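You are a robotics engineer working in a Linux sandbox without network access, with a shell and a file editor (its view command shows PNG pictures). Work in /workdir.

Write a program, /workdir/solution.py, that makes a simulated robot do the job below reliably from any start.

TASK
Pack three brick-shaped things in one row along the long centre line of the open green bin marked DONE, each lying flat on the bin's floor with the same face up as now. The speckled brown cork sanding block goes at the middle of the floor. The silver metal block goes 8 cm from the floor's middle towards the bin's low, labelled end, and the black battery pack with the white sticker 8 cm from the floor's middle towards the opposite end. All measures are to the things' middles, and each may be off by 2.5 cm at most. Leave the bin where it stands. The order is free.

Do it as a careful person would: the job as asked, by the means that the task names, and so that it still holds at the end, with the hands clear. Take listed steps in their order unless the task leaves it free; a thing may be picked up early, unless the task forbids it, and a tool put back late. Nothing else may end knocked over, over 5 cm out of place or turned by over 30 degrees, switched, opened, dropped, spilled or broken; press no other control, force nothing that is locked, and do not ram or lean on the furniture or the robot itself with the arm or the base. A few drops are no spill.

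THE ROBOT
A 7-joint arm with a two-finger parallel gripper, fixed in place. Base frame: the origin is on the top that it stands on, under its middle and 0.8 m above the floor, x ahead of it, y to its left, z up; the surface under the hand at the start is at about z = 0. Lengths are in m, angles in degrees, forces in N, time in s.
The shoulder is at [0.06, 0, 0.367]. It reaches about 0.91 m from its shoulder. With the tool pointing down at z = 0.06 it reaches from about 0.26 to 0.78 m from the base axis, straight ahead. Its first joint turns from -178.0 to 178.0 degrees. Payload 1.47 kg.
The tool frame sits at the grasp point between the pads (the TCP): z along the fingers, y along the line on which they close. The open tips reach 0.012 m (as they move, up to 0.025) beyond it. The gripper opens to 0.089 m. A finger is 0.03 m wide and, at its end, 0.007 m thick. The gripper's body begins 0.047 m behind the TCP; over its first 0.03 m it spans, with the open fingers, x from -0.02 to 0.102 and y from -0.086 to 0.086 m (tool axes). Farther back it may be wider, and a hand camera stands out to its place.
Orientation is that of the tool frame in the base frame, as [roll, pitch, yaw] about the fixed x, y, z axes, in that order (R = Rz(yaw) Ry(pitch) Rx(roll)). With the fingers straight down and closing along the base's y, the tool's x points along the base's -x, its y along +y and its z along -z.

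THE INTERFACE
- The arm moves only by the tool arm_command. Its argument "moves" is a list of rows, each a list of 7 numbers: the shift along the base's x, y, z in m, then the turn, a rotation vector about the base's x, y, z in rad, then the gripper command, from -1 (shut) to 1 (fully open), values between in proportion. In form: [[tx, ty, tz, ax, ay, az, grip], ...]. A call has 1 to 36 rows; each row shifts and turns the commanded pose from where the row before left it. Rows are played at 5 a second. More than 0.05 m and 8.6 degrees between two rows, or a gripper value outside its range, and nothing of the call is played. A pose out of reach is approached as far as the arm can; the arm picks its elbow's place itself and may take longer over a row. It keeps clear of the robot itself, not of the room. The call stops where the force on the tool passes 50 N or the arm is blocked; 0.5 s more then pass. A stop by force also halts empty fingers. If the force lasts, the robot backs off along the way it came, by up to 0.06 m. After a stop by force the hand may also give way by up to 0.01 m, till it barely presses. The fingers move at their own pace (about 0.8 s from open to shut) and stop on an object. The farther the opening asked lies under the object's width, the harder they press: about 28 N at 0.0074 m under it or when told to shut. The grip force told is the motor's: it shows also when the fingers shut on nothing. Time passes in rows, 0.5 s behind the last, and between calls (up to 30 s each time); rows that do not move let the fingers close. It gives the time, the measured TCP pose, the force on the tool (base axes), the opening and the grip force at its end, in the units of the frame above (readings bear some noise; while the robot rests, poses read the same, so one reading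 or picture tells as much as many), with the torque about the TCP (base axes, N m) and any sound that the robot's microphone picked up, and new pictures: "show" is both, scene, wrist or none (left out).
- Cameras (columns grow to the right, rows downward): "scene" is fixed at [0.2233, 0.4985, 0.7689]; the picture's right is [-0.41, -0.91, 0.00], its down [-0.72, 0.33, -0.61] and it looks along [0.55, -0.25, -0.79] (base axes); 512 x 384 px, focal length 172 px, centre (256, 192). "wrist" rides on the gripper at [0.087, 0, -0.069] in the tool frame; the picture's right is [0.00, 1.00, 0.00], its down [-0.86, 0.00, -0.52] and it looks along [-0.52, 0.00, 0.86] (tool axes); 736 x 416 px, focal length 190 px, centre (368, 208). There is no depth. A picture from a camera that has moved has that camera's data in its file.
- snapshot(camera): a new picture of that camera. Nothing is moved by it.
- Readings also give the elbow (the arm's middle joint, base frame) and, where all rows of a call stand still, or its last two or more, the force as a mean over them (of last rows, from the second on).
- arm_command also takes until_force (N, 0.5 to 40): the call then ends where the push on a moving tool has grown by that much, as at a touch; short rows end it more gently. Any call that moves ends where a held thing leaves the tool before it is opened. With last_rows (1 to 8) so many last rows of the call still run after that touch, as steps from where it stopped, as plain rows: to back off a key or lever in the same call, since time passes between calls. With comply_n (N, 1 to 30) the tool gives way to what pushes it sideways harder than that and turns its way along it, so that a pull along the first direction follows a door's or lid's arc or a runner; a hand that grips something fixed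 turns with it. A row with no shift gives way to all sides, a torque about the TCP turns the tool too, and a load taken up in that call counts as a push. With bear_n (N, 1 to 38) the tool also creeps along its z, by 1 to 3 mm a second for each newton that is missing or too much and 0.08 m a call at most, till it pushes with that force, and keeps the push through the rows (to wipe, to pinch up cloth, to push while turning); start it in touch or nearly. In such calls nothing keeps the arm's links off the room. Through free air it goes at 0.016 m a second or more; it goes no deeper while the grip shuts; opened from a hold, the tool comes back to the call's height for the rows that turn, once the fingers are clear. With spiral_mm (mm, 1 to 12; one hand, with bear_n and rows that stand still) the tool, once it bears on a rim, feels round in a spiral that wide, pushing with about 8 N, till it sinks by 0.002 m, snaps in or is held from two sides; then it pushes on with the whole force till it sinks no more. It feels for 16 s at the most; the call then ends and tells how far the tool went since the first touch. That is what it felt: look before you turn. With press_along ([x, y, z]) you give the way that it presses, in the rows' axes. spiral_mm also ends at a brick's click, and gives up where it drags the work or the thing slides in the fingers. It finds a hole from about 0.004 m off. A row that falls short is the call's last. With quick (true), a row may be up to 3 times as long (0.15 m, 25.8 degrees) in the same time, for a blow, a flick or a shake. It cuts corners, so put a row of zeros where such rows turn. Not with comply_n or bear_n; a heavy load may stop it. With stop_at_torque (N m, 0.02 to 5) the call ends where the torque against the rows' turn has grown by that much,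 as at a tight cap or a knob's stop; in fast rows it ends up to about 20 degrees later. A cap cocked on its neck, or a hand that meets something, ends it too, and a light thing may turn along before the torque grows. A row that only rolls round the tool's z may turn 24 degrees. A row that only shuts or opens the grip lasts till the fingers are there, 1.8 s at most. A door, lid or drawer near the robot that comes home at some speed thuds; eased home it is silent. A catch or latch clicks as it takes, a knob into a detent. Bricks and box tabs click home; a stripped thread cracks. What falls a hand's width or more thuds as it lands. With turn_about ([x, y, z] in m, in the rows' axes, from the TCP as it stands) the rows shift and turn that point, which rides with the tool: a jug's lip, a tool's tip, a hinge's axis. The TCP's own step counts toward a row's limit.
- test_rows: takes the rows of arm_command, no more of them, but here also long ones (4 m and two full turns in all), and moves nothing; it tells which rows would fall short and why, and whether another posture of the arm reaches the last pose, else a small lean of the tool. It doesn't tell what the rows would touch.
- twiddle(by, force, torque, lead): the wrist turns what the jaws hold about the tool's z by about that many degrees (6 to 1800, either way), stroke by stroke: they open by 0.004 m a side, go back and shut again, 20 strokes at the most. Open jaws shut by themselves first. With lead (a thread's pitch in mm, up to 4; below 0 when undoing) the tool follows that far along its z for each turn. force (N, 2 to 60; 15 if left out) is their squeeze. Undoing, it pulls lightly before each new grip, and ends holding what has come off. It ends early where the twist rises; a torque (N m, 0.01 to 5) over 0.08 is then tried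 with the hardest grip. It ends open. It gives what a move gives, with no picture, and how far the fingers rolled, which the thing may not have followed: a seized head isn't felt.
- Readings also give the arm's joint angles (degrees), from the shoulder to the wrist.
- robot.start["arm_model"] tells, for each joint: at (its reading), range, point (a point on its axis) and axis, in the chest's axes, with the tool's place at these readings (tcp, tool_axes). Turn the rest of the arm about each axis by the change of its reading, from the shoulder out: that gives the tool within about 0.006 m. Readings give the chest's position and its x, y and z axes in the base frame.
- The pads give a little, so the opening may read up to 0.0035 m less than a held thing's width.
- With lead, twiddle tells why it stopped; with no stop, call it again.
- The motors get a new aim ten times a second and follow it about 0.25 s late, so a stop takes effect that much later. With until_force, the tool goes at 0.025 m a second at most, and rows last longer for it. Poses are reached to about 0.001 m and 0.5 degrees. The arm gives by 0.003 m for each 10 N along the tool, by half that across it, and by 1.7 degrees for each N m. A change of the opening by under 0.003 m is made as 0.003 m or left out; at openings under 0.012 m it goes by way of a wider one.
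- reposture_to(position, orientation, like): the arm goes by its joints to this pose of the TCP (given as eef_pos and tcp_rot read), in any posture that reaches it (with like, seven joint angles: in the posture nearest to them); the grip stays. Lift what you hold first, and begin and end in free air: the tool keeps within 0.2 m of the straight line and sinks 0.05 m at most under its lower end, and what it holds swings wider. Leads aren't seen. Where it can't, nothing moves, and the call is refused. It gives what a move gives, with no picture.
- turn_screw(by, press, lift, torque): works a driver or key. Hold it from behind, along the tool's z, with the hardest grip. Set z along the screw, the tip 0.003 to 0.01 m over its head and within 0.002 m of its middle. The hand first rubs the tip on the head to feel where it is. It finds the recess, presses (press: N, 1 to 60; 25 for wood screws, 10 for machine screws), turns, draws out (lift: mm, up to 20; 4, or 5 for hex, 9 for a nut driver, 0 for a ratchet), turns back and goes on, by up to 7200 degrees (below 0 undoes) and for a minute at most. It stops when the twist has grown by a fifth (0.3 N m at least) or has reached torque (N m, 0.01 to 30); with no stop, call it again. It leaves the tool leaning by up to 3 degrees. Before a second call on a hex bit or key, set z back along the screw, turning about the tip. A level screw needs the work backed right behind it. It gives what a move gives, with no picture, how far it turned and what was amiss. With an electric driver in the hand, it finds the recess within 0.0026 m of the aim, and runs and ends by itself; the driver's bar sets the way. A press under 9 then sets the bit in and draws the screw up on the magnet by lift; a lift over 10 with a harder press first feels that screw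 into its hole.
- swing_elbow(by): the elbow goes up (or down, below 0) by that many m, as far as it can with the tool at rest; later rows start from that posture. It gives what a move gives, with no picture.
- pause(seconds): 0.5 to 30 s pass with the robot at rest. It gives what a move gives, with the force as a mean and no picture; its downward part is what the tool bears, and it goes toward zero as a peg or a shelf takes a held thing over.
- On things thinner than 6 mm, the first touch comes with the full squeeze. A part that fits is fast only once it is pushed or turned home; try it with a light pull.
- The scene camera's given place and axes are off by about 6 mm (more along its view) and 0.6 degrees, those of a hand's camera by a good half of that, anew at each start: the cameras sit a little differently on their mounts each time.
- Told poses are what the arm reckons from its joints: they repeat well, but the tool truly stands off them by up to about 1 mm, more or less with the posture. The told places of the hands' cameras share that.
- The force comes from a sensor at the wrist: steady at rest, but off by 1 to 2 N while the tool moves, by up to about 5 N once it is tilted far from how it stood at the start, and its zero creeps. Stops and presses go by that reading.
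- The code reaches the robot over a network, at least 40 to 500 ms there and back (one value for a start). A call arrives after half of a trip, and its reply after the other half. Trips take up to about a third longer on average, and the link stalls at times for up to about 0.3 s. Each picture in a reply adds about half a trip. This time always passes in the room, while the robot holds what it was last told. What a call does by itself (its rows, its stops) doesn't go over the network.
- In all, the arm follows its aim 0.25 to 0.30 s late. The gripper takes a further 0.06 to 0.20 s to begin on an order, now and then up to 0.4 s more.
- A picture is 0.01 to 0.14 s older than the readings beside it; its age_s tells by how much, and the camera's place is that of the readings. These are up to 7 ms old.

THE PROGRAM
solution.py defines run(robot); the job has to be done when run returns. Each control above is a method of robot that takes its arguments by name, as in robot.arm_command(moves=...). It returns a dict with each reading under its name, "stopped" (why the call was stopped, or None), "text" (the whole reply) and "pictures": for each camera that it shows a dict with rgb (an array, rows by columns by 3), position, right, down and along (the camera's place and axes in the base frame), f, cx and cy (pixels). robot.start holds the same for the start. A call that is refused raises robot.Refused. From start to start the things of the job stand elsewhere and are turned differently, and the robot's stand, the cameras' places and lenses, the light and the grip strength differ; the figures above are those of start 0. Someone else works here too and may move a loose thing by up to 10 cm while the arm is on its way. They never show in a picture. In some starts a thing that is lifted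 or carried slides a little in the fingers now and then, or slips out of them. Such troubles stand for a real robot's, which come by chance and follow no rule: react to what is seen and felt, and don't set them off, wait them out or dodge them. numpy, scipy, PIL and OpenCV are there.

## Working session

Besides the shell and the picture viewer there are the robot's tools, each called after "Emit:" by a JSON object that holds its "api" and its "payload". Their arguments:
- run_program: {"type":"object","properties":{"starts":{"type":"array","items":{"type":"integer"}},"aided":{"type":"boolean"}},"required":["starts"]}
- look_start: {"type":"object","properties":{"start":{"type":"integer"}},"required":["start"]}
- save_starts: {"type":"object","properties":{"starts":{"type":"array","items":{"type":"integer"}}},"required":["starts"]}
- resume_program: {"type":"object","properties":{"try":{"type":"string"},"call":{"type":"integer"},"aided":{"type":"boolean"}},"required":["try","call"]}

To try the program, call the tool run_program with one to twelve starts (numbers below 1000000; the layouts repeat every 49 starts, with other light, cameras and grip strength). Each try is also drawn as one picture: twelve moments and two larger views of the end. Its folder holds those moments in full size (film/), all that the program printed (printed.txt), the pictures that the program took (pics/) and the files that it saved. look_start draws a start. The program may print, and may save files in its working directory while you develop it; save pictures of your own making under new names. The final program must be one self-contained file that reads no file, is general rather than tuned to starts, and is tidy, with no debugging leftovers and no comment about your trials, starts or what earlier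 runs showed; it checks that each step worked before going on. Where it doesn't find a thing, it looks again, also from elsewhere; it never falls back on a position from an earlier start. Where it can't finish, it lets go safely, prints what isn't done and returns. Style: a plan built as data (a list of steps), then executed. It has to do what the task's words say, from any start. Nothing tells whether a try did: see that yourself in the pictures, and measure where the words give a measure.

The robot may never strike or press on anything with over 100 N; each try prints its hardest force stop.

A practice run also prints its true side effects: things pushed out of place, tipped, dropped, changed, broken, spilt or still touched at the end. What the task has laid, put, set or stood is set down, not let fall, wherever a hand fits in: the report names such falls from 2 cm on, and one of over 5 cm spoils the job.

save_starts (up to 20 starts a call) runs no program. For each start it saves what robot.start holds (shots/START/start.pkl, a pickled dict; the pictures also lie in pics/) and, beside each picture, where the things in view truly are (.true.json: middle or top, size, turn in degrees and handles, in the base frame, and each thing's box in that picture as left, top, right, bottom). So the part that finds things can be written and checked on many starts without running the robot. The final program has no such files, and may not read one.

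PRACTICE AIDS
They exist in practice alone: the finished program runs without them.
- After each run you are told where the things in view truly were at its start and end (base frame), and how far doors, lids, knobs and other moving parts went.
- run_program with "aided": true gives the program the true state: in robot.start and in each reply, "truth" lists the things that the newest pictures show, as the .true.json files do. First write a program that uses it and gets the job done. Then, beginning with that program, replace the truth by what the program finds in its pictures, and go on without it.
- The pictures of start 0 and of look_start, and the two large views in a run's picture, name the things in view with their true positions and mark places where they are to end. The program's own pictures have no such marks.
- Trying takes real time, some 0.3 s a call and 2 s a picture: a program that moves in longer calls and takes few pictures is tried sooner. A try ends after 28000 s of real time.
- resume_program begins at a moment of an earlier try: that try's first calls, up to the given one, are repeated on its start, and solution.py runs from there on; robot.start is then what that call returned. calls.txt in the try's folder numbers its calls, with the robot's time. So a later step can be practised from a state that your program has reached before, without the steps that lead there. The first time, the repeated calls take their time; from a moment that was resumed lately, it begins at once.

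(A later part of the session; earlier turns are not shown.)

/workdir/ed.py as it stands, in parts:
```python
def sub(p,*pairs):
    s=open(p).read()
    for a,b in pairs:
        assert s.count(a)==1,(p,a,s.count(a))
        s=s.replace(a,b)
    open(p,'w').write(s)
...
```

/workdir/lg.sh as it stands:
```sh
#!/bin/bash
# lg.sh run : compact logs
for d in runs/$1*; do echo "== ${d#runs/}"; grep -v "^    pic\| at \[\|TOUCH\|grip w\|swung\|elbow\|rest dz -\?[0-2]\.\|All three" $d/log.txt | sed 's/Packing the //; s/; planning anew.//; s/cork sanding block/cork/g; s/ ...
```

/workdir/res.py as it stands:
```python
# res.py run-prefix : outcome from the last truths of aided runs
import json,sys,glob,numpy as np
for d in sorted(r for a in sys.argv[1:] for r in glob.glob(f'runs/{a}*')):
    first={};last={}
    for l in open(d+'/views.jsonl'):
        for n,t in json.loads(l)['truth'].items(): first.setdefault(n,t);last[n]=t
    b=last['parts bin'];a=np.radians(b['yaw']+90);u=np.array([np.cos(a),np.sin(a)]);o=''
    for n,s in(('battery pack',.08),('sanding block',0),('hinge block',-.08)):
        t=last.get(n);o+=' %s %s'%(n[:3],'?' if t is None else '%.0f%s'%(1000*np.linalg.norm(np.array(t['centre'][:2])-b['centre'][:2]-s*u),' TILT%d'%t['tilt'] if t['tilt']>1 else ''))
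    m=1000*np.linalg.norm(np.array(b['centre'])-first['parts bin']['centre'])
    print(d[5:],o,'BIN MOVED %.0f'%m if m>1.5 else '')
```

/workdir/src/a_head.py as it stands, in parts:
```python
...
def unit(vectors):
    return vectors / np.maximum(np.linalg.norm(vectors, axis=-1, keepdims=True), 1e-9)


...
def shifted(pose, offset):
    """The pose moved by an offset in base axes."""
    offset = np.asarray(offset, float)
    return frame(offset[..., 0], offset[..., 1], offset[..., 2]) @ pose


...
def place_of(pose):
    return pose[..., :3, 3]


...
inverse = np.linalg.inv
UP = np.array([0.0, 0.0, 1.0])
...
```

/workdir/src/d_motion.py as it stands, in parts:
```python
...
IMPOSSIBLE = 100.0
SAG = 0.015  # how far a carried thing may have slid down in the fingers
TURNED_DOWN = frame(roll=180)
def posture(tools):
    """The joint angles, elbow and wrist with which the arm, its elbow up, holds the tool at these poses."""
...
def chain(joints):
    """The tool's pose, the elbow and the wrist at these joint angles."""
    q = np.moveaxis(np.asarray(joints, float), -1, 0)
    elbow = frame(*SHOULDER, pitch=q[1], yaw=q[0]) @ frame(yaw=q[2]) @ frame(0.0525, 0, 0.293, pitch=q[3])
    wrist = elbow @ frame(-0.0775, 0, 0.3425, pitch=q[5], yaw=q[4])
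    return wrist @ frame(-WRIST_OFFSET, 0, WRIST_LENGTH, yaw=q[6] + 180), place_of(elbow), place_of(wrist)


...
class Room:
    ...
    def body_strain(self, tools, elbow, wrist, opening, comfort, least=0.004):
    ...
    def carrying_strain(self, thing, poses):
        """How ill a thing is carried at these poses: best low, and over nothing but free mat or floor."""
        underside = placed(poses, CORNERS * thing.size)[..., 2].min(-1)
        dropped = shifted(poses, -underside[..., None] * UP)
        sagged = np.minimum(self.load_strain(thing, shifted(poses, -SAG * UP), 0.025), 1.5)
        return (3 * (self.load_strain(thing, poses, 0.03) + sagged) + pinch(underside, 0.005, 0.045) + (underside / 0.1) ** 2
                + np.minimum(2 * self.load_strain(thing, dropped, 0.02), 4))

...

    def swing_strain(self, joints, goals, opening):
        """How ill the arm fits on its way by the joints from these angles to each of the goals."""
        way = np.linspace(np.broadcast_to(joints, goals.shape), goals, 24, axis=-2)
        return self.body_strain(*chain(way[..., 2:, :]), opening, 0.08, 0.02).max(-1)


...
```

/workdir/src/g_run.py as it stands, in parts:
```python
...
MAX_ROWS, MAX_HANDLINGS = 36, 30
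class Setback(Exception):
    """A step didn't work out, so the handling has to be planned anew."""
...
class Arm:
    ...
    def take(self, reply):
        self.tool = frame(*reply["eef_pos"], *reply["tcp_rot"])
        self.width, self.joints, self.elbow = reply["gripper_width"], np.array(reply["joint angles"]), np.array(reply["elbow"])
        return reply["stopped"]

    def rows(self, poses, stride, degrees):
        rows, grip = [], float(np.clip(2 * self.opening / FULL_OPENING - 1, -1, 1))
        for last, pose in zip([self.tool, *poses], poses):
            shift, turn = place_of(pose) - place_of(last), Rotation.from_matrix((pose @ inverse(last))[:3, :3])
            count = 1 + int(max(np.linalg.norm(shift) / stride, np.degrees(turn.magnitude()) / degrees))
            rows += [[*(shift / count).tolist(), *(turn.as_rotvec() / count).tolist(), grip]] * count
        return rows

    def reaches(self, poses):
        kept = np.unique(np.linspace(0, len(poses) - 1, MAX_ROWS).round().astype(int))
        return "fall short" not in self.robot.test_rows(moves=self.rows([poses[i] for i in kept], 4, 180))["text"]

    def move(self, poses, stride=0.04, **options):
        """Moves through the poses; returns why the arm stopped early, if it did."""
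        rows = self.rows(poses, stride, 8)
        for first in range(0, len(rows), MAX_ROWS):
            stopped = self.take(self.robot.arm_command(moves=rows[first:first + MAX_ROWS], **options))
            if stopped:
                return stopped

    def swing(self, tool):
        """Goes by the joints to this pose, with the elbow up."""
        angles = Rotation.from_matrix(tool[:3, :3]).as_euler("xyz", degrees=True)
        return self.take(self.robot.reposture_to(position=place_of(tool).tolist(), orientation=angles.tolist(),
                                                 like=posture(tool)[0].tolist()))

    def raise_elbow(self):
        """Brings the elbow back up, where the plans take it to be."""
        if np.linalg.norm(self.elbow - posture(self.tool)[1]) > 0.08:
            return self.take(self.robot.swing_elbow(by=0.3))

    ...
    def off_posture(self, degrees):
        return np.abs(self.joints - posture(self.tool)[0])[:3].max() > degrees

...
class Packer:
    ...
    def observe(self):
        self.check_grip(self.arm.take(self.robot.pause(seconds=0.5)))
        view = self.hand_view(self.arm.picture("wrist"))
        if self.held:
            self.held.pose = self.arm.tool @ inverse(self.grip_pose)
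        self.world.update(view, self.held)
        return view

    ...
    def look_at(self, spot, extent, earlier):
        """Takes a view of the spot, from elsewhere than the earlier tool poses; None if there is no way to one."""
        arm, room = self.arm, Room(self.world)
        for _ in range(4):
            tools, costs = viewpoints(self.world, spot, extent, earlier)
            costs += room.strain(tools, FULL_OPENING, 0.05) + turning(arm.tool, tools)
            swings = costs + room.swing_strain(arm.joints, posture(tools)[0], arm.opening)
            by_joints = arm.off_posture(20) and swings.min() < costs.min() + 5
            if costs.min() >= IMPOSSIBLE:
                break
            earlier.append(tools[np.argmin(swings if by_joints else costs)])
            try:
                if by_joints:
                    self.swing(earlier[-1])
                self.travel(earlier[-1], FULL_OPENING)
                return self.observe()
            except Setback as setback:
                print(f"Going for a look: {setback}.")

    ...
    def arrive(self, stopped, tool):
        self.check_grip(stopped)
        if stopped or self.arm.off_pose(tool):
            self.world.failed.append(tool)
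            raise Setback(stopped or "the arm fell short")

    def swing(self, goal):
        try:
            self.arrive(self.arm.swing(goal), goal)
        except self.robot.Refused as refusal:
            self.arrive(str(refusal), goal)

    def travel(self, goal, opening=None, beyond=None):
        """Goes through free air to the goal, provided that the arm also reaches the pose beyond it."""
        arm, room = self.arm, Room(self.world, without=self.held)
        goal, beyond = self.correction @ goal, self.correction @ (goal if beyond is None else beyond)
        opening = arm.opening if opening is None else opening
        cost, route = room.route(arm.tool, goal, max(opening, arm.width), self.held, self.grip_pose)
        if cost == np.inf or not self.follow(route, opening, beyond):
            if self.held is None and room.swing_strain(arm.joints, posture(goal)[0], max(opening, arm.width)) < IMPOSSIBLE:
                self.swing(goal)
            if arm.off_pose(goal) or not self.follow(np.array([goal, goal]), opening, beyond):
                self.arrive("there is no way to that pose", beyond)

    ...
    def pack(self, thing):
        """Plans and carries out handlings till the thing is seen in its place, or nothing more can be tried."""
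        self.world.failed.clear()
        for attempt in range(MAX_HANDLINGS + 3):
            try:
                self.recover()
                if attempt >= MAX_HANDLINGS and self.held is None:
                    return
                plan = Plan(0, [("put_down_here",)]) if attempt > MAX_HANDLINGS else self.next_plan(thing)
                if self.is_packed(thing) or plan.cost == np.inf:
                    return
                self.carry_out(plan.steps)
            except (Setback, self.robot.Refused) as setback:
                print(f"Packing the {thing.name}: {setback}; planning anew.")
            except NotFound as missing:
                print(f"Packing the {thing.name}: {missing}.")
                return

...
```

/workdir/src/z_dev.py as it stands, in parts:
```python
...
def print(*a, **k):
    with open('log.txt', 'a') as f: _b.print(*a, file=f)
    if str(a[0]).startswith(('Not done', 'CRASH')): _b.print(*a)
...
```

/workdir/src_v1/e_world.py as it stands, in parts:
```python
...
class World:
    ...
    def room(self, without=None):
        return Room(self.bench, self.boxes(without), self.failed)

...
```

```bash
cd /workdir && cat ed.py && python - <<'EOF'
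from ed import sub
sub('src/d_motion.py',
('SAG = 0.015 ', 'SAG = 0.02 '),
('''    def swing_strain(self, joints, goals, opening):
        """How ill the arm fits on its way by the joints from these angles to each of the goals."""
        way = np.linspace(np.broadcast_to(joints, goals.shape), goals, 24, axis=-2)
        return self.body_strain(*chain(way[..., 2:, :]), opening, 0.08, 0.02).max(-1)
''','''    def swing_strain(self, joints, goals, opening, thing=None, grip=None):
        """How ill the arm fits on its way by the joints from these angles to each of the tool poses."""
        ends = posture(goals)[0]
        tools, elbow, wrist = chain(np.linspace(np.broadcast_to(joints, ends.shape), ends, 24, axis=-2))
        gone = place_of(tools) - place_of(tools)[..., :1, :]
        astray = np.linalg.norm(np.cross(gone, unit(gone[..., -1:, :])), axis=-1)
        costs = self.body_strain(tools, elbow, wrist, opening, 0.08, 0.02) + IMPOSSIBLE * (astray > 0.18)
        if thing is not None:
            costs += self.carrying_strain(thing, tools @ inverse(grip))
        return costs[..., 2:].max(-1)
'''))
sub('src/g_run.py',
('''        return reply["stopped"]

''','''        return reply["stopped"]

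    def call(self, control, **arguments):
        """Uses one of the robot's controls; returns why it stopped early or was refused, if so."""
        try:
            return self.take(control(**arguments))
        except self.robot.Refused as refusal:
            return str(refusal)

'''),
('''        return "fall short" not in self.robot.test_rows(moves=self.rows([poses[i] for i in kept], 4, 180))["text"]
''','''        try:
            return "fall short" not in self.robot.test_rows(moves=self.rows([poses[i] for i in kept], 4, 180))["text"]
        except self.robot.Refused:
            return False
'''),
('self.take(self.robot.arm_command(moves=rows[first:first + MAX_ROWS], **options))','self.call(self.robot.arm_command, moves=rows[first:first + MAX_ROWS], **options)'),
('''        return self.take(self.robot.reposture_to(position=place_of(tool).tolist(), orientation=angles.tolist(),
                                                 like=posture(tool)[0].tolist()))
''','''        return self.call(self.robot.reposture_to, position=place_of(tool).tolist(), orientation=angles.tolist(),
                         like=posture(tool)[0].tolist())
'''),
('self.take(self.robot.swing_elbow(by=0.3))','self.call(self.robot.swing_elbow, by=0.3)'),
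('self.arm.take(self.robot.pause(seconds=0.5))','self.arm.call(self.robot.pause, seconds=0.5)'),
('room.swing_strain(arm.joints, posture(tools)[0], arm.opening)','room.swing_strain(arm.joints, tools, arm.opening)'),
('''        try:
            self.arrive(self.arm.swing(goal), goal)
        except self.robot.Refused as refusal:
            self.arrive(str(refusal), goal)
''','''        self.arrive(self.arm.swing(goal), goal)

    def unwind(self, room):
        """Brings the arm back to the posture that the plans take it to have, in place or a little higher."""
        arm = self.arm
        goals = shifted(arm.tool, np.arange(0, 0.16, 0.03)[:, None] * UP)
        costs = room.swing_strain(arm.joints, goals, arm.width, self.held, self.grip_pose)
        if arm.off_posture(20) and costs.min() < IMPOSSIBLE:
            self.swing(goals[np.argmin(costs)])
            raise Setback("the arm had to change its posture")
'''),
('''            if self.held is None and room.swing_strain(arm.joints, posture(goal)[0], max(opening, arm.width)) < IMPOSSIBLE:
                self.swing(goal)
''','''            if self.held is None and room.swing_strain(arm.joints, goal, max(opening, arm.width)) < IMPOSSIBLE:
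                self.swing(goal)
            else:
                self.unwind(room)
'''),
('except (Setback, self.robot.Refused) as setback:','except Setback as setback:'),
)
EOF
./build.sh dev; cat tr.py | head -60; cat tp.py | head -60
```

```text
def sub(p,*pairs):
    s=open(p).read()
    for a,b in pairs:
        assert s.count(a)==1,(p,a,s.count(a))
        s=s.replace(a,b)
    open(p,'w').write(s)
def between(p,a,b):
    s=open(p).read();i=s.index(a);return s[i:s.index(b,i)]
1682 solution.py
# draw carrying routes from above: tr.py out start:thing ...
exec(open('tp.py').read().split("if __name__")[0])
def canvas(W):
    im=np.zeros((CHART.shape[0],CHART.shape[1],3),np.uint8);im[W.bench.inside>0]=(70,110,60);im[W.bench.clutter_gap<=0]=(40,40,40)
    for b in [PLATE,*W.boxes()]:
        cv2.fillConvexPoly(im,cv2.convexHull(((placed(b.pose,CORNERS*b.size)[:,:2]-CHART_CORNER)/CELL).astype(int)),(200,200,200) if b is not PLATE else (0,0,0))
    return im
def px(p): return tuple((((p[:2]-CHART_CORNER)/CELL+.5)*2).astype(int))
ims=[]
for a in sys.argv[2:]:
    s,k=map(int,a.split(':'));W,tool=world(s);th=W.bricks[k]
    P=Planner(W,th,tool);p=P.next_handling();t=p.steps[2][1];grip=inverse(th.pose)@t;w=p.steps[3][2];P.tool=shifted(t,-t[:3,2]*LIFT/-t[2,2]);q=P.deliver(grip,w,P.slots)
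    im=cv2.resize(canvas(W),None,fx=2,fy=2);at=shifted(t,-t[:3,2]*LIFT/-t[2,2])
    for st in q.steps:
        if st[0]=='travel':
            r=P.room.route(at,st[1],w,th,grip)[1];at=st[1];h=r@inverse(grip)
            for x,y in zip(r,h):
                z=placed(y,CORNERS*th.size)[:,2].min();cv2.circle(im,px(place_of(y)),2,(0,int(max(0,255-1500*max(z-.05,0))),255),-1);cv2.line(im,px(place_of(x)),px(placed(x,np.array([[.04,0,0]]))[0]),(255,128,0),1)
            print(a,len(r),np.round(to_polar(r[0]),2),np.round(to_polar(r[-1]),2),'max strain %.1f carry %.1f'%(P.room.strain(r,w,.035).max(),P.room.carrying_strain(th,h).max()))
    c=px(place_of(W.bin.pose)*.6);im=cv2.getRectSubPix(im,(360,360),tuple(map(float,c)))[::-1].copy();cv2.putText(im,a,(4,16),0,.5,(0,255,255),1);ims.append(im)
while len(ims)%3: ims.append(ims[0]*0)
cv2.imwrite(sys.argv[1],np.vstack([np.hstack(ims[i:i+3]) for i in range(0,len(ims),3)]))
# offline planner test with true poses
exec(open('dv.py').read())
def world(s):
    d=load(s);T=truth(s);W=World()
    tool=frame(*d['eef_pos'],*d['tcp_rot'])
    for v in(View(d['pictures']['scene']),View(d['pictures']['wrist'],(tool,d['gripper_width']))): W.update(v)
    for th in W.things:
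        n,dy=names[th.name]
        if th.is_bin and n not in T: T[n]={'centre':T['riveted parts bin']['top'],'yaw':T['riveted parts bin']['yaw']}
        if n in T: th.pose=frame(*T[n]['centre'][:2],0 if th.is_bin else th.size[2]/2,yaw=T[n]['yaw']+dy);th.doubt=.003
        else: th.pose=None
    W.bench.note_clutter(W.boxes())
    return W,tool
def desc(W,th,r,grip):
    if r is None: return 'None'
    h=r@inverse(grip);return '%d z%.2f'%(len(r),placed(h,CORNERS*th.size)[...,2].min(-1).max())
def solve(W,th,tool,s):
    for k in range(6):
        t0=time.time();P=Planner(W,th,tool);p=P.next_handling()
        if not p.steps: print(s,th.name,'NO PLAN');return
        ks=[x[0] for x in p.steps];kind='lift' if 'lift' in ks else 'let_go' if 'grip' in ks else 'back_out';t=p.steps[2][1]
        o='%2d %-3s %-4s %4.1f R%.2f %s %.1fs'%(s,th.name[:3],{'lift':'pick','let_go':'drag','back_out':'push'}[kind],p.cost,polar_place(place_of(th.pose))[1],np.round(to_polar(t)[[3,4,5]]),time.time()-t0)
        if kind=='lift':
            grip=inverse(th.pose)@t;w=p.steps[3][2];t0=time.time();P.tool=shifted(t,-t[:3,2]*LIFT/-t[2,2]);q=P.deliver(grip,w,P.slots)
            if not q.steps: q=P.deliver(grip,w,P.asides());o+=' ASIDE'
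            at=shifted(t,-t[:3,2]*LIFT/-t[2,2]);rs=[]
            for st in q.steps:
                if st[0]=='travel': rs.append(P.room.route(at,st[1],w,th,grip)[1]);at=st[1]
            th.pose=q.steps[-2][1];rel=inverse(W.bin.pose)@th.pose
            print(o,'w',w,np.round(rel[:2,3]*1000),round(yaw_of(rel)),'face',face_of(th.pose),'c%.1f'%q.cost,'GATE' if len(rs)>1 else 'over',[desc(W,th,r,grip) for r in rs],'%.1fs'%(time.time()-t0))
            if 'ASIDE' not in o: return
            continue
        new=[x for x in p.steps if x[0]=='slide'][0][3];print(o,'move',np.round(place_of(new)-place_of(th.pose),3)[:2],round(wrap(yaw_of(new)-yaw_of(th.pose))));th.pose=new
if __name__=='__main__':
  for s in map(int,sys.argv[1:]):
    W,tool=world(s)
    for th in W.bricks:
        if th.pose is None or W.bin.pose is None: print(s,th.name,'unknown');continue
        solve(W,th,tool,s)
```

Emit:
{"api": "run_program", "payload": {"starts": [33,52,53,56,57,59,60,61,63,65,66,68], "aided": true}}

```text
start 33: the program ran to its end; ended at 553 s after 415 calls; force stops 0; side effects: none; picture: runs/016_start33/film.png
truly, at the start (base frame, m): sanding block middle [-0.057, 0.197, 0.015], turned -90.0 degrees; riveted parts bin top [0.398, 0.088, 0.004], turned -126.0 degrees; battery pack middle [0.284, -0.154, 0.023], turned -154.0 degrees; parts bin middle [0.398, 0.088, 0.045], turned -126.0 degrees
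truly, at the end (base frame, m): sanding block middle [0.398, 0.087, 0.019], turned -126.0 degrees; riveted parts bin top [0.398, 0.088, 0.004], turned -126.0 degrees; hinge block middle [0.33, 0.136, 0.015], turned 54.0 degrees; battery pack middle [0.466, 0.036, 0.027], turned 144.0 degrees; parts bin middle [0.398, 0.088, 0.045], turned -126.0 degrees; air cell middle [0.43, 0.398, 0.017]; air cell middle [0.23, 0.398, 0.017]
truly, parts that move: upholstery bench first drawer slides from 0 (shut) to 331 (open) mm: 11 at the start, 11 to 11 on the way, 11 at the end

start 52: the program ran to its end; ended at 125 s after 81 calls; force stops 0; side effects: none; picture: runs/016_start52/film.png
truly, at the start (base frame, m): sanding block middle [0.328, 0.081, 0.015], turned -90.0 degrees; riveted parts bin top [0.517, -0.024, 0.004], turned -86.0 degrees; hinge block middle [0.223, -0.158, 0.011], turned 180.0 degrees; battery pack middle [0.558, -0.275, 0.023], turned 132.0 degrees; parts bin middle [0.517, -0.024, 0.045], turned -86.0 degrees; air cell middle [0.43, 0.198, 0.017]; upholstery bench first drawer middle [0.33, -0.213, -0.124], slid to 0.011 (shut 0.0, open 0.331)
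truly, at the end (base frame, m): sanding block middle [0.51, -0.024, 0.019], turned -86.0 degrees; riveted parts bin top [0.517, -0.024, 0.004], turned -86.0 degrees; hinge block middle [0.431, -0.03, 0.015], turned -86.0 degrees; battery pack middle [0.602, -0.017, 0.027], turned -176.0 degrees; parts bin middle [0.517, -0.024, 0.045], turned -86.0 degrees; air cell middle [0.43, 0.198, 0.017]; air cell middle [0.63, 0.198, 0.017]; air cell middle [0.23, 0.198, 0.017]; upholstery bench first drawer middle [0.33, -0.213, -0.124], slid to 0.011 (shut 0.0, open 0.331)
truly, parts that move: upholstery bench first drawer slides from 0 (shut) to 331 (open) mm: 11 at the start, 11 to 11 on the way, 11 at the end

start 53: the program ran to its end; ended at 204 s after 128 calls; force stops 0; side effects: none; picture: runs/016_start53/film.png
truly, at the start (base frame, m): sanding block middle [0.258, -0.12, 0.015], turned -135.0 degrees; riveted parts bin top [0.509, -0.448, 0.004], turned -168.0 degrees; hinge block middle [0.095, -0.255, 0.011], turned 135.0 degrees; battery pack middle [0.252, -0.593, 0.023], turned -177.0 degrees; air cell middle [0.515, -0.093, 0.017]; air cell middle [0.373, 0.048, 0.017]; air cell middle [0.656, -0.234, 0.017]
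truly, at the end (base frame, m): sanding block middle [0.509, -0.444, 0.019], turned -168.0 degrees; riveted parts bin top [0.509, -0.448, 0.004], turned -168.0 degrees; hinge block middle [0.49, -0.363, 0.015], turned -167.0 degrees; battery pack middle [0.529, -0.535, 0.027], turned -78.0 degrees; parts bin middle [0.509, -0.448, 0.045], turned -168.0 degrees; air cell middle [0.656, -0.234, 0.017]; air cell middle [0.515, -0.093, 0.017]; polishing cloth middle [0.802, -0.657, 0.001], its own corners [[0.674, -0.663, 0.001], [0.805, -0.783, 0.002], [0.926, -0.653, 0.001], [0.795, -0.533, 0.001]], 100% lying open
truly, parts that move: upholstery bench first drawer slides from 0 (shut) to 331 (open) mm: 11 at the start, 11 to 11 on the way, 11 at the end

start 56: the program ran to its end; ended at 307 s after 186 calls; force stops 0; side effects: none; picture: runs/016_start56/film.png
truly, at the start (base frame, m): sanding block middle [0.257, -0.004, 0.015], turned -135.0 degrees; riveted parts bin top [0.251, -0.342, 0.004], turned -93.0 degrees; hinge block middle [0.03, -0.204, 0.011], turned 135.0 degrees; battery pack middle [0.566, -0.535, 0.023], turned 36.0 degrees; parts bin middle [0.251, -0.342, 0.045], turned -93.0 degrees
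truly, at the end (base frame, m): sanding block middle [0.247, -0.34, 0.019], turned -3.0 degrees; riveted parts bin top [0.251, -0.342, 0.004], turned -93.0 degrees; hinge block middle [0.164, -0.337, 0.015], turned -92.0 degrees; battery pack middle [0.336, -0.347, 0.027], turned -3.0 degrees; parts bin middle [0.251, -0.342, 0.045], turned -93.0 degrees
truly, parts that move: upholstery bench first drawer slides from 0 (shut) to 331 (open) mm: 11 at the start, 11 to 11 on the way, 11 at the end

start 57: the program ran to its end; ended at 146 s after 92 calls; force stops 0; side effects: none; picture: runs/016_start57/film.png
truly, at the start (base frame, m): sanding block middle [0.774, 0.1, 0.015], turned 90.0 degrees; riveted parts bin top [0.371, 0.257, 0.004], turned -168.0 degrees; hinge block middle [0.594, 0.192, 0.011], turned 0.0 degrees; battery pack middle [0.083, 0.336, 0.023], turned -46.0 degrees; parts bin middle [0.371, 0.257, 0.045], turned -168.0 degrees
truly, at the end (base frame, m): sanding block middle [0.371, 0.256, 0.019], turned 12.0 degrees; riveted parts bin top [0.371, 0.257, 0.004], turned -168.0 degrees; hinge block middle [0.354, 0.334, 0.015], turned 12.0 degrees; battery pack middle [0.39, 0.174, 0.027], turned -78.0 degrees; parts bin middle [0.371, 0.257, 0.045], turned -168.0 degrees
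truly, parts that move: upholstery bench first drawer slides from 0 (shut) to 331 (open) mm: 11 at the start, 11 to 11 on the way, 11 at the end; upholstery bench second drawer slides from 0 (shut) to 331 (open) mm: 0 at the start, 0 to 0 on the way, 0 at the end

start 59: the program ran to its end; ended at 237 s after 130 calls; force stops 0; side effects: none; picture: runs/016_start59/film.png
truly, at the start (base frame, m): sanding block middle [0.834, -0.074, 0.015], turned 90.0 degrees; riveted parts bin top [0.276, 0.014, 0.004], turned -175.0 degrees; hinge block middle [0.856, 0.034, 0.011], turned 0.0 degrees; battery pack middle [0.393, 0.239, 0.023], turned 119.0 degrees
truly, at the end (base frame, m): sanding block middle [0.277, 0.018, 0.019], turned -175.0 degrees; riveted parts bin top [0.276, 0.014, 0.004], turned -175.0 degrees; hinge block middle [0.268, 0.101, 0.015], turned -175.0 degrees; battery pack middle [0.282, -0.07, 0.027], turned 95.0 degrees; parts bin middle [0.276, 0.014, 0.045], turned -175.0 degrees; air cell middle [0.271, -0.298, 0.017]; air cell middle [0.47, -0.298, 0.017]
truly, parts that move: upholstery bench first drawer slides from 0 (shut) to 331 (open) mm: 11 at the start, 11 to 11 on the way, 11 at the end

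start 60: the program ran to its end; ended at 190 s after 106 calls; force stops 0; side effects: none; picture: runs/016_start60/film.png
truly, at the start (base frame, m): sanding block middle [0.069, -0.181, 0.015], turned -45.0 degrees; riveted parts bin top [0.354, 0.26, 0.004], turned 12.0 degrees; hinge block middle [0.347, -0.12, 0.011], turned -135.0 degrees; battery pack middle [0.547, 0.127, 0.023], turned -6.0 degrees; parts bin middle [0.354, 0.26, 0.045], turned 12.0 degrees
truly, at the end (base frame, m): sanding block middle [0.356, 0.253, 0.019], turned 12.0 degrees; riveted parts bin top [0.354, 0.26, 0.004], turned 12.0 degrees; hinge block middle [0.373, 0.177, 0.015], turned -168.0 degrees; battery pack middle [0.336, 0.342, 0.027], turned -78.0 degrees; parts bin middle [0.354, 0.26, 0.045], turned 12.0 degrees; air cell middle [0.234, 0.515, 0.017]; air cell middle [0.093, 0.373, 0.017]; neck pad middle [0.368, 0.693, 0.025]
truly, parts that move: upholstery bench first drawer slides from 0 (shut) to 331 (open) mm: 11 at the start, 11 to 11 on the way, 11 at the end

start 61: the program ran to its end; ended at 149 s after 90 calls; force stops 0; side effects: none; picture: runs/016_start61/film.png
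truly, at the start (base frame, m): sanding block middle [0.097, -0.212, 0.015], turned -90.0 degrees; riveted parts bin top [0.411, -0.123, 0.004], turned -87.0 degrees; hinge block middle [0.138, -0.335, 0.011], turned 180.0 degrees; battery pack middle [0.77, -0.186, 0.023], turned -37.0 degrees; parts bin middle [0.411, -0.123, 0.045], turned -87.0 degrees
truly, at the end (base frame, m): sanding block middle [0.405, -0.124, 0.019], turned -87.0 degrees; riveted parts bin top [0.411, -0.123, 0.004], turned -87.0 degrees; hinge block middle [0.327, -0.128, 0.015], turned -86.0 degrees; battery pack middle [0.492, -0.118, 0.027], turned -177.0 degrees; parts bin middle [0.411, -0.123, 0.045], turned -87.0 degrees; upholstery bench first drawer middle [0.33, -0.213, -0.124], slid to 0.011 (shut 0.0, open 0.331); air cell middle [0.43, 0.198, 0.017]; air cell middle [0.23, 0.198, 0.017]
truly, parts that move: upholstery bench first drawer slides from 0 (shut) to 331 (open) mm: 11 at the start, 11 to 11 on the way, 11 at the end; upholstery bench second drawer slides from 0 (shut) to 331 (open) mm: 0 at the start, 0 to 0 on the way, 0 at the end

start 63: the program ran to its end; ended at 203 s after 125 calls; force stops 0; side effects: none; picture: runs/016_start63/film.png
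truly, at the start (base frame, m): sanding block middle [0.038, -0.726, 0.015], turned 0.0 degrees; riveted parts bin top [0.149, -0.354, 0.004], turned 122.0 degrees; hinge block middle [0.148, -0.623, 0.011], turned -90.0 degrees; battery pack middle [0.252, 0.036, 0.023], turned 37.0 degrees; parts bin middle [0.149, -0.354, 0.045], turned 122.0 degrees
truly, at the end (base frame, m): sanding block middle [0.15, -0.355, 0.019], turned -58.0 degrees; riveted parts bin top [0.149, -0.354, 0.004], turned 122.0 degrees; hinge block middle [0.221, -0.309, 0.015], turned -58.0 degrees; battery pack middle [0.075, -0.399, 0.027], turned 32.0 degrees; parts bin middle [0.149, -0.354, 0.045], turned 122.0 degrees; air cell middle [-0.198, -0.37, 0.017]; air cell middle [-0.198, -0.17, 0.017]; air cell middle [-0.198, -0.57, 0.017]

start 65: the program ran to its end; ended at 161 s after 97 calls; force stops 0; side effects: none; picture: runs/016_start65/film.png
truly, at the start (base frame, m): sanding block middle [0.161, -0.173, 0.015], turned 0.0 degrees; riveted parts bin top [0.109, 0.334, 0.004], turned -19.0 degrees; hinge block middle [0.283, -0.237, 0.011], turned -90.0 degrees; battery pack middle [0.348, 0.465, 0.023], turned -130.0 degrees; parts bin middle [0.109, 0.334, 0.045], turned -19.0 degrees
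truly, at the end (base frame, m): sanding block middle [0.108, 0.33, 0.019], turned -19.0 degrees; riveted parts bin top [0.109, 0.334, 0.004], turned -19.0 degrees; hinge block middle [0.084, 0.259, 0.015], turned -19.0 degrees; battery pack middle [0.137, 0.414, 0.027], turned -109.0 degrees; parts bin middle [0.109, 0.334, 0.045], turned -19.0 degrees; air cell middle [-0.198, 0.43, 0.017]; air cell middle [-0.198, 0.23, 0.017]; upholstery bench first drawer middle [0.213, 0.13, -0.124], slid to 0.011 (shut 0.0, open 0.331)
truly, parts that move: upholstery bench first drawer slides from 0 (shut) to 331 (open) mm: 11 at the start, 11 to 11 on the way, 11 at the end

start 66: the program ran to its end; ended at 279 s after 168 calls; force stops 0; side effects: none; picture: runs/016_start66/film.png
truly, at the start (base frame, m): sanding block middle [0.605, -0.439, 0.015], turned 45.0 degrees; riveted parts bin top [0.321, -0.192, 0.004], turned 53.0 degrees; hinge block middle [0.753, -0.297, 0.011], turned -45.0 degrees; battery pack middle [0.277, 0.04, 0.023], turned 160.0 degrees; air cell middle [0.228, -0.437, 0.017]; air cell middle [0.369, -0.579, 0.017]; parts bin middle [0.321, -0.192, 0.045], turned 53.0 degrees; air cell middle [0.087, -0.296, 0.017]
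truly, at the end (base frame, m): sanding block middle [0.324, -0.195, 0.019], turned 52.0 degrees; riveted parts bin top [0.321, -0.192, 0.004], turned 53.0 degrees; hinge block middle [0.387, -0.244, 0.015], turned 53.0 degrees; battery pack middle [0.254, -0.141, 0.027], turned 143.0 degrees; parts bin middle [0.321, -0.192, 0.045], turned 53.0 degrees; air cell middle [0.087, -0.296, 0.017]; air cell middle [0.228, -0.437, 0.017]
truly, parts that move: upholstery bench first drawer slides from 0 (shut) to 331 (open) mm: 11 at the start, 11 to 11 on the way, 11 at the end

start 68: the program ran to its end; ended at 157 s after 90 calls; force stops 0; side effects: none; picture: runs/016_start68/film.png
truly, at the start (base frame, m): sanding block middle [0.464, -0.455, 0.015], turned 45.0 degrees; riveted parts bin top [0.255, -0.199, 0.004], turned 78.0 degrees; hinge block middle [0.564, -0.397, 0.011], turned -45.0 degrees; battery pack middle [0.22, 0.203, 0.023], turned 118.0 degrees; parts bin middle [0.255, -0.199, 0.045], turned 78.0 degrees; air cell middle [-0.02, -0.261, 0.017]; polishing cloth middle [0.004, 0.333, 0.001], its own corners [[0.13, 0.307, 0.001], [0.032, 0.455, 0.001], [-0.117, 0.358, 0.001], [-0.019, 0.21, 0.001]], 100% lying open; polishing cloth middle [-0.166, 0.162, 0.001], its own corners [[-0.038, 0.168, 0.001], [-0.168, 0.288, 0.002], [-0.289, 0.158, 0.001], [-0.158, 0.038, 0.001]], 100% lying open; neck pad middle [-0.198, -0.127, 0.025]
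truly, at the end (base frame, m): sanding block middle [0.26, -0.201, 0.019], turned 78.0 degrees; riveted parts bin top [0.255, -0.199, 0.004], turned 78.0 degrees; hinge block middle [0.341, -0.215, 0.015], turned 77.0 degrees; battery pack middle [0.171, -0.181, 0.027], turned 168.0 degrees; parts bin middle [0.255, -0.199, 0.045], turned 78.0 degrees; air cell middle [-0.02, -0.261, 0.017]; air cell middle [0.122, -0.402, 0.017]
```

```bash
cd /workdir && python res.py 016 && ./lg.sh 016 | grep -v "err 0\|PLAN.* pick\|tumbled\|deliver"
```

```text
016_start33  bat 6 san 1 hin 3 
016_start52  bat 5 san 7 hin 6 
016_start53  bat 9 san 4 hin 7 
016_start56  bat 5 san 4 hin 7 
016_start57  bat 5 san 1 hin 1 
016_start59  bat 4 san 4 hin 7 
016_start60  bat 4 san 7 hin 5 
016_start61  bat 1 san 6 hin 4 
016_start63  bat 7 san 1 hin 5 
016_start65  bat 5 san 4 hin 1 
016_start66  bat 4 san 4 hin 4 
016_start68  bat 6 san 5 hin 8 
== 016_start33
battery: the fingers didn't close squarely on the battery
t108 PLAN cork s 11.1 drag [115.78 0.27 0.03 -18.07 8.72 -24.92] move [0.13 0.075] 30
t286 PLAN silver 8.1 drag [-172.76 0.25 0.03 -9.92 1.28 -7.29] move [-0.078 -0.045] 60
 test_rows: would fall short: row 14 (row 14: the arm would meet the robot's body; short by 0.019 m and 2.0 degrees; another postu
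silver: there is no way to that pose
 test_rows: would fall short: row 1, 2, 3, 4, 5, 6, 7, 8, 9, 10, 11, 12, 13, 14, 15, 16 (row 1: the arm would meet the robot's bod
silver: it found no way there; nothing moved
 test_rows: would fall short: row 1, 2, 3, 4, 5, 6, 7, 8, 9 (row 1: the arm would meet the robot's body; short by 0.006 m and 3.0 
silver: it found no way there; nothing moved
 test_rows: would fall short: row 1, 2, 3, 4, 5, 6, 7, 8, 9 (row 1: the arm would meet the robot's body; short by 0.006 m and 3.0 
silver: it found no way there; nothing moved
 test_rows: would fall short: row 1, 2, 3, 4, 5, 6, 7, 8, 9 (row 1: the arm would meet the robot's body; short by 0.006 m and 3.0 
silver: it found no way there; nothing moved
 test_rows: would fall short: row 1, 2, 3, 4, 5, 6, 7, 8, 9 (row 1: the arm would meet the robot's body; short by 0.006 m and 3.0 
silver: it found no way there; nothing moved
 test_rows: would fall short: row 1, 2, 3, 4, 5, 6, 7, 8, 9 (row 1: the arm would meet the robot's body; short by 0.006 m and 3.0 
silver: it found no way there; nothing moved
 test_rows: would fall short: row 1, 2, 3, 4, 5, 6, 7, 8, 9 (row 1: the arm would meet the robot's body; short by 0.006 m and 3.0 
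silver: it found no way there; nothing moved
 test_rows: would fall short: row 1, 2, 3, 4, 5, 6, 7, 8, 9 (row 1: the arm would meet the robot's body; short by 0.006 m and 3.0 
silver: it found no way there; nothing moved
 test_rows: would fall short: row 1, 2, 3, 4, 5, 6, 7, 8, 9 (row 1: the arm would meet the robot's body; short by 0.006 m and 3.0 
silver: it found no way there; nothing moved
 test_rows: would fall short: row 1, 2, 3, 4, 5, 6, 7, 8, 9 (row 1: the arm would meet the robot's body; short by 0.006 m and 3.0 
silver: it found no way there; nothing moved
 test_rows: would fall short: row 1, 2, 3, 4, 5, 6, 7, 8, 9 (row 1: the arm would meet the robot's body; short by 0.006 m and 3.0 
silver: it found no way there; nothing moved
 test_rows: would fall short: row 1, 2, 3, 4, 5, 6, 7, 8, 9 (row 1: the arm would meet the robot's body; short by 0.006 m and 3.0 
silver: it found no way there; nothing moved
 test_rows: would fall short: row 1, 2, 3, 4, 5, 6, 7, 8, 9 (row 1: the arm would meet the robot's body; short by 0.006 m and 3.0 
silver: it found no way there; nothing moved
 test_rows: would fall short: row 1, 2, 3, 4, 5, 6, 7, 8, 9 (row 1: the arm would meet the robot's body; short by 0.006 m and 3.0 
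silver: it found no way there; nothing moved
 test_rows: would fall short: row 1, 2, 3, 4, 5, 6, 7, 8, 9 (row 1: the arm would meet the robot's body; short by 0.006 m and 3.0 
silver: it found no way there; nothing moved
 test_rows: would fall short: row 1, 2, 3, 4, 5, 6, 7, 8, 9 (row 1: the arm would meet the robot's body; short by 0.006 m and 3.0 
silver: it found no way there; nothing moved
 test_rows: would fall short: row 1, 2, 3, 4, 5, 6, 7, 8, 9 (row 1: the arm would meet the robot's body; short by 0.006 m and 3.0 
silver: it found no way there; nothing moved
 test_rows: would fall short: row 1, 2, 3, 4, 5, 6, 7, 8, 9 (row 1: the arm would meet the robot's body; short by 0.006 m and 3.0 
silver: it found no way there; nothing moved
 test_rows: would fall short: row 1, 2, 3, 4, 5, 6, 7, 8, 9 (row 1: the arm would meet the robot's body; short by 0.006 m and 3.0 
silver: it found no way there; nothing moved
 test_rows: would fall short: row 1, 2, 3, 4, 5, 6, 7, 8, 9 (row 1: the arm would meet the robot's body; short by 0.006 m and 3.0 
silver: it found no way there; nothing moved
 test_rows: would fall short: row 1, 2, 3, 4, 5, 6, 7, 8, 9 (row 1: the arm would meet the robot's body; short by 0.006 m and 3.0 
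silver: it found no way there; nothing moved
 test_rows: would fall short: row 1, 2, 3, 4, 5, 6, 7, 8, 9 (row 1: the arm would meet the robot's body; short by 0.006 m and 3.0 
silver: it found no way there; nothing moved
 test_rows: would fall short: row 1, 2, 3, 4, 5, 6, 7, 8, 9 (row 1: the arm would meet the robot's body; short by 0.006 m and 3.0 
silver: it found no way there; nothing moved
 test_rows: would fall short: row 1, 2, 3, 4, 5, 6, 7, 8, 9 (row 1: the arm would meet the robot's body; short by 0.006 m and 3.0 
silver: it found no way there; nothing moved
 test_rows: would fall short: row 1, 2, 3, 4, 5, 6, 7, 8, 9 (row 1: the arm would meet the robot's body; short by 0.006 m and 3.0 
silver: it found no way there; nothing moved
 test_rows: would fall short: row 1, 2, 3, 4, 5, 6, 7, 8, 9 (row 1: the arm would meet the robot's body; short by 0.006 m and 3.0 
silver: it found no way there; nothing moved
 test_rows: would fall short: row 1, 2, 3, 4, 5, 6, 7, 8, 9 (row 1: the arm would meet the robot's body; short by 0.006 m and 3.0 
silver: it found no way there; nothing moved
 test_rows: would fall short: row 1, 2, 3, 4, 5, 6, 7, 8, 9 (row 1: the arm would meet the robot's body; short by 0.006 m and 3.0 
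silver: it found no way there; nothing moved
== 016_start52
== 016_start53
 rest dz 5.1
 stop: stopped in row 15: the held thing left the tool; t [0.3657, -0.2637, 0.0754] F [0.4, 0.2, -0.3] w 0.0548
silver: the silver slipped out of the fingers
 stop: stopped in row 12: the held thing left the tool; t [0.4745, -0.3117, 0.1084] F [-0.1, -0.2, -0.2] w 0.0548
silver: the silver slipped out of the fingers
 rest dz 3.3
== 016_start56
 stop: stopped in row 10: the held thing left the tool; t [0.3953, -0.1229, 0.0795] F [-0.2, -0.1, 0.4] w 0.0473
cork: the cork slipped out of the fingers
 stop: stopped in row 12: the held thing left the tool; t [0.4356, -0.3138, 0.1513] F [-0.1, -0.2, 0.3] w 0.0467
cork: the cork slipped out of the fingers
 stop: stopped in row 7: the held thing left the tool; th [0.4376, -0.2039, 0.1279] F [-0.3, -0.7, 0.5] w 0.0473
cork: the cork slipped out of the fingers
 test_rows: would fall short: row 5, 6, 7, 8, 9, 10 (row 5: joint 6 at its end (1 is at the shoulder); short by 0.008 m and 8.0 de
cork: the arm had to change its posture
 rest dz 3.0
== 016_start57
battery: the battery isn't where it was
== 016_start59
battery: the battery isn't where it was
t65 PLAN cork s 7.7 drag [-5.24 0.77 0.03 16.01 -8.25 97.71] move [-0.09 0. ] 0
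t151 PLAN silver 5.0 drag [ 2.54 0.79 0.03 29.97 -1.31 -2.27] move [-0.09 0. ] -30
== 016_start60
t76 PLAN cork s 4.8 drag [-85.33 0.19 0.03 -23.68 -18.98 36.55] move [ 0.075 -0.13 ] 0
cork: the cork isn't where it was
 rest dz 6.0
== 016_start61
== 016_start63
 stop: stopped in row 5: the held thing left the tool; th [0.3011, -0.0337, 0.0864] F [-0.1, 0.0, -0.1] w 0.0598
battery: the battery slipped out of the fingers
 rest dz 3.2
silver: the fingers didn't close squarely on the silver
 rest dz 5.9
== 016_start65
== 016_start66
 stop: stopped in row 9: the held thing left the tool; th [0.4678, 0.0207, 0.0837] F [0.2, 0.2, -0.3] w 0.0598
battery: the battery slipped out of the fingers
 stop: stopped in row 5: the held thing left the tool; th [0.4899, -0.0337, 0.0851] F [0.2, 0.3, -0.2] w 0.0598
battery: the battery slipped out of the fingers
 rest dz 3.0
 stop: stopped in row 12: the held thing left the tool; t [0.4743, -0.3595, 0.0788] F [0.4, -0.1, -0.3] w 0.0549
silver: the silver slipped out of the fingers
 stop: stopped in row 3: the held thing left the tool; th [0.5389, -0.3737, 0.0578] F [0.4, 0.0, -0.2] w 0.0549
silver: the silver slipped out of the fingers
== 016_start68
 rest dz 3.1
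```

```bash
cd /workdir && head -32 runs/016_start33/log.txt | cut -c1-200; echo ...; grep -n "t286" runs/016_start33/log.txt; sed -n '/^t286/,+22p' runs/016_start33/log.txt | cut -c1-260; echo; grep -B14 -A10 "squarely" runs/016_start63/log.txt | cut -c1-200
```

```text
    pic0 S | bin d21 s0.73 (0.412,0.098) | bat d24 s0.66 (0.288,-0.134) | cor d58 s0.62 (-0.050,0.207) | sil d26 s0.54 (0.706,0.438)
    pic0 W | bin d6 s0.95 (0.398,0.085) | bat d5 s0.93 (0.283,-0.155) | cor d58 s0.62 (-0.050,0.207) | sil d26 s0.54 (0.706,0.438)
  t5 at [  10.32    0.39    0.24  -14.97   -1.   -131.27] dq [-32.   0.  32.  -0.  -2.  -0.   1.]
    pic1 W | bin d5 s0.94 e(0,-2)-0 | bat d5 s0.93 e(-1,-1,-1)-1 | cor d58 s0.62 e(7,10,0)-2 | sil d14 s0.69
  t10 swung
  t12 at [ -32.86    0.31    0.13  -14.99    0.49 -136.82] dq [-8.  0.  8.  0. -1. -0.  1.]
    pic2 W | bin d5 s0.94 e(0,-2)-0 | bat d3 s0.96 e(-0,0,-1)-0 | cor d58 s0.62 e(7,10,0)-2 | sil d14 s0.69
t13 PLAN batter 3.1 pick [ -34.5     0.27    0.04   -0.      0.   -119.97]
  t16 at [ -34.5     0.27    0.11   -0.      0.   -119.97] dq [-7.  0.  7. -0.  2.  0. -1.]
    pic3 W | bin d5 s0.94 e(0,-2)-0 | bat d3 s0.78 e(-0,0,-1)-1 | cor d58 s0.62 e(7,10,0)-2 | sil d14 s0.69
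Packing the battery pack: the fingers didn't close squarely on the battery pack; planning anew.
  t28 at [ -32.61    0.31    0.13  -14.99    0.49 -136.82] dq [-8.  0.  8.  0. -1. -0.  1.]
    pic4 W | bin d5 s0.94 e(0,-2)-0 | bat d3 s0.82 e(0,1,-1)0 | cor d58 s0.62 e(7,10,0)-2 | sil d14 s0.69
  t44 at [-20.08   0.34   0.13 -14.99  -0.45 136.67] dq [-11.   0.  11.  -0.  -3.   0.   2.]
    pic5 W | bin d5 s0.94 e(0,-2)-0 | bat d3 s0.96 e(-1,-0,-1)0 | cor d58 s0.62 e(7,10,0)-2 | sil d14 s0.69
    tumbled fit bat d3 s0.88 face 0 tilt 0 e [-0.  0. -1.] true tilt 0
t45 PLAN batter 1.0 pick [ -18.5     0.3     0.04   -0.      0.   -133.3 ]
  t60 at [ -18.5     0.3     0.11   -0.      0.   -133.3 ] dq [-26.   0.  26.  -0.  -0.  -0.   0.]
    pic6 W | bin d5 s0.94 e(0,-2)-0 | bat d3 s0.83 e(-0,1,-1)-0 | cor d58 s0.62 e(7,10,0)-2 | sil d14 s0.69
  grip w 0.0751 of 0.075 21.4 F [0.2, -0.3, 0.8]
t68 PLAN batter 0.3 deliver [85.  0.] yaw 90 face 0 over
    pic7 W | bin d5 s0.94 e(0,-2)-0 | bat d3 s0.83 e(-0,0,-0)-0 | cor d58 s0.62 e(7,10,0)-2 | sil d14 s0.69
  t86 at [  5.12   0.41   0.07  -0.21  -0.08 138.88] dq [-68.  27.  63.  -6. -72.  28.  49.]
      stop: stopped in row 12: TOUCH [0.466, 0.0365, 0.0395] F [-0.1, 0.4, -1.8] w 0.0751
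  rest dz 0.6
  t95 swung
  t96 at [  7.81   0.45   0.25 -14.98   0.7  132.38] dq [-1. -0.  1.  0. -0. -0.  0.]
    pic8 W | bin d5 s0.90 e(-0,-1)-0 | bat d4 s0.81 e(-1,-1,-1)-0 | cor d58 s0.62 e(7,10,0)-2 | sil d14 s0.69
t98 PLAN batter 0.0 err 0.0057 
  t107 at [107.44   0.27   0.14 -18.38  16.96  37.64] dq [-51.   0.  51.  -0.   3.   0.  -3.]
    pic9 W | bin d5 s0.90 | bat d4 s0.81 e(-1,-1,-1)-0 | cor d6 s0.82 e(-0,-3,0)-1 | sil d14 s0.69 e(779,459,0)-85
t108 PLAN cork s 11.1 drag [115.78   0.27   0.03 -18.07   8.72 -24.92] move [0.13  0.075] 30
...
90:t286 PLAN silver 8.1 drag [-172.76    0.25    0.03   -9.92    1.28   -7.29] move [-0.078 -0.045] 60
t286 PLAN silver 8.1 drag [-172.76    0.25    0.03   -9.92    1.28   -7.29] move [-0.078 -0.045] 60
  t294 at [-173.11    0.26    0.1    -9.93    1.22   -6.95] dq [ 23.  -0. -23.  -0.   0.  -0.  -0.]
    pic35 W | bin d5 s0.90 | bat d4 s0.77 e(-1,1,-1)-1 | cor d5 s0.84 e(-0,2,0)0 | sil d4 s0.79 e(0,-0,0)-0
  grip w 0.0452 of 0.045 21.8 F [0.3, 0.7, 0.2]
  t313 at [-155.33    0.29    0.16   10.9   -22.43  -38.29] dq [  9.   0. -12.  -2. -14.   3.  12.]
    pic36 W | bin d5 s0.90 | bat d4 s0.77 e(-1,1,-1)-1 | cor d5 s0.84 e(-0,2,0)0 | sil d4 s0.91 e(-0,-0,0)0
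  t319 at [-163.34    0.32    0.12   -0.      0.   -110.66] dq [ 28.   0. -28.  -0.  -0.  -0.   0.]
    pic37 W | bin d5 s0.90 | bat d4 s0.77 e(-1,1,-1)-1 | cor d5 s0.84 e(-0,2,0)0 | sil d3 s0.96 e(-1,-1,0)-0
    tumbled fit sil d3 s0.92 face 0 tilt 0 e [-0. -0.  0.] true tilt 0
t320 PLAN silver 1.8 pick [-165.41    0.32    0.03   14.5   -13.93  -42.96]
  t325 at [-162.18    0.3     0.1    13.7   -14.72  -46.19] dq [   4.   -7.  -33.   -5. -135.   28.  103.]
    pic38 W | bin d5 s0.90 | bat d4 s0.77 e(-1,1,-1)-1 | cor d5 s0.84 e(-0,2,0)0 | sil d3 s0.96 e(-0,0,0)-0
  grip w 0.0699 of 0.070 21.9 F [-0.3, 0.9, 0.9]
t333 PLAN silver 0.3 deliver [-85.  -0.] yaw -90 face 0 gate
    elbow 0.08 -> 0.08 in 1.0s, tool moved 0.3 dq [-15.  -2.  17.   1.  18.  -3. -14.]
      test_rows: would fall short: row 14 (row 14: the arm would meet the robot's body; short by 0.019 m and 2.0 degrees; another posture of the arm reaches the last pose) 14
Packing the silver block: there is no way to that pose; planning anew.
t345 PLAN silver 0.6 deliver [-85.  -0.] yaw 90 face 0 gate
    elbow 0.08 -> 0.08 in 4.3s, tool moved 0.1 dq [-15.  -2.  17.   1.  18.  -3. -14.]
    elbow 0.21 -> 0.21 in 1.0s, tool moved 0.1 dq [-37. -12.  36.  -1.  41.   7. -35.]
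      test_rows: would fall short: row 1, 2, 3, 4, 5, 6, 7, 8, 9, 10, 11, 12, 13, 14, 15, 16 (row 1: the arm would meet the robot's body; short by 0.005 m and 2.0 degrees; another posture of the arm reaches the last pose) 16
Packing the silver block: it found no way there; nothing moved; planning anew.
t354 PLAN silver 0.6 deliver [-85.  -0.] yaw 90 face 0 over

  grip w 0.0637 of 0.062 28.0 F [-0.4, -0.4, 0.7]
t115 PLAN cork s 0.0 deliver [-0.  0.] yaw -90 face 0 over
    pic12 W | bin d5 s0.83 e(-1,1)0 | bat d4 s0.91 e(-1,0,-1)0 | cor d3 s0.96 e(-1,0,-1)0 | sil d3 s0.84 e(-0,1,0)0
  t124 at [-75.61   0.36   0.07   2.26  -6.94  18.04] dq [ 16.   1. -15.   0.   3.  -1.  -1.]
      stop: stopped in row 12: TOUCH [0.1505, -0.3533, 0.0408] F [0.2, 0.2, 0.6] w 0.0633
  rest dz 2.7
  t133 at [-75.94   0.32   0.15  15.     0.     0.  ] dq [ 13.  -0. -18.  -1. -20.   1.  14.]
    pic13 W | bin d5 s0.86 e(-1,-0)0 | bat d3 s0.97 e(-1,-0,-1)0 | cor d3 s0.96 e(-1,0,0)-0 | sil d3 s0.84 e(-0,1,0)0
t134 PLAN cork s 0.0 err 0.0011 
  t138 at [-81.97   0.58   0.11  15.     0.     0.  ] dq [ 16.   1. -15.  -1.  24.   2. -17.]
    pic14 W | bin d5 s0.86 e(-1,-0)0 | bat d3 s0.97 e(-1,-0,-1)0 | cor d3 s0.96 e(-1,0,0)-0 | sil d3 s0.96 e(-1,0,0)0
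t139 PLAN silver 0.8 pick [-82.04   0.63   0.03   0.     0.    82.19]
  t145 at [-82.04   0.63   0.1    0.     0.    82.19] dq [ 2.  0. -3. -0.  3.  0. -2.]
    pic15 W | bin d5 s0.86 e(-1,-0)0 | bat d3 s0.97 e(-1,-0,-1)0 | cor d3 s0.96 e(-1,0,0)-0 | sil d3 s0.96 e(-1,0,0)0
Packing the silver block: the fingers didn't close squarely on the silver block; planning anew.
  t159 at [-82.71   0.59   0.11  15.     0.18  27.68] dq [ 11.   1. -10.  -0.  16.   1. -12.]
    pic16 W | bin d5 s0.86 e(-1,-0)0 | bat d3 s0.97 e(-1,-0,-1)0 | cor d3 s0.96 e(-1,0,0)-0 | sil d3 s0.96 e(-1,1,0)0
  t166 at [-86.61   0.62   0.11  15.    -0.31 -55.14] dq [ 25.   4. -26.  -2.  37.   5. -25.]
    pic17 W | bin d5 s0.86 e(-1,-0)0 | bat d3 s0.97 e(-1,-0,-1)0 | cor d3 s0.96 e(-1,0,0)-0 | sil d3 s0.94 e(-1,1,0)1
    tumbled fit sil d3 s0.95 face 0 tilt 0 e [-1.  1.  0.] true tilt 0
t168 PLAN silver 0.7 pick [-87.8    0.66   0.03  -0.     0.   -93.75]
  t171 at [-87.8    0.66   0.1   -0.     0.   -93.75] dq [ 22.   6. -35.  -2.  36.   6. -18.]
    pic18 W | bin d5 s0.86 e(-1,-0)0 | bat d3 s0.97 e(-1,-0,-1)0 | cor d3 s0.96 e(-1,0,0)-0 | sil d3 s0.96 e(-1,1,0)0
  grip w 0.0700 of 0.070 28.0 F [-0.2, -1.0, -0.2]
t179 PLAN silver 0.2 deliver [-85.   0.] yaw -90 face 0 over
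```

```bash
cd /workdir && ls runs/016_start63; sed -n 1,22p runs/016_start33/calls.txt | cut -c1-250; grep -n "" runs/016_start63/calls.txt | sed -n 78,92p | cut -c1-250
```

```text
calls.txt
film
film.png
log.txt
pics
printed.txt
solution.py
views.jsonl
1 2.0 s test_rows
2 5.2 s arm_command
3 6.3 s pause
4 6.4 s snapshot
5 10.1 s reposture_to
6 10.2 s test_rows
7 12.0 s arm_command
8 13.1 s pause
9 13.2 s snapshot
10 14.4 s test_rows
11 15.7 s arm_command
12 16.8 s pause
13 16.9 s snapshot
14 18.2 s arm_command
15 21.6 s arm_command
16 22.8 s arm_command
17 24.1 s arm_command
18 25.9 s arm_command
19 26.9 s test_rows
20 28.2 s arm_command
21 29.3 s pause
22 29.4 s snapshot
78:78 133.8 s pause
79:79 133.8 s snapshot
80:80 135.1 s test_rows
81:81 138.3 s arm_command
82:82 139.3 s pause
83:83 139.4 s snapshot
84:84 140.4 s test_rows
85:85 145.0 s arm_command
86:86 146.1 s pause
87:87 146.1 s snapshot
88:88 147.2 s arm_command
89:89 150.7 s arm_command
90:90 152.0 s arm_command
91:91 153.2 s arm_command
92:92 154.8 s arm_command
```

```bash
cd /workdir && cat > solution.py <<'EOF'
def run(robot):
    print(robot.start["text"][:500])
    r = robot.pause(seconds=0.5)
    print(r["gripper_width"], r["finger_force"])
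EOF
```

```text
(no output)
```

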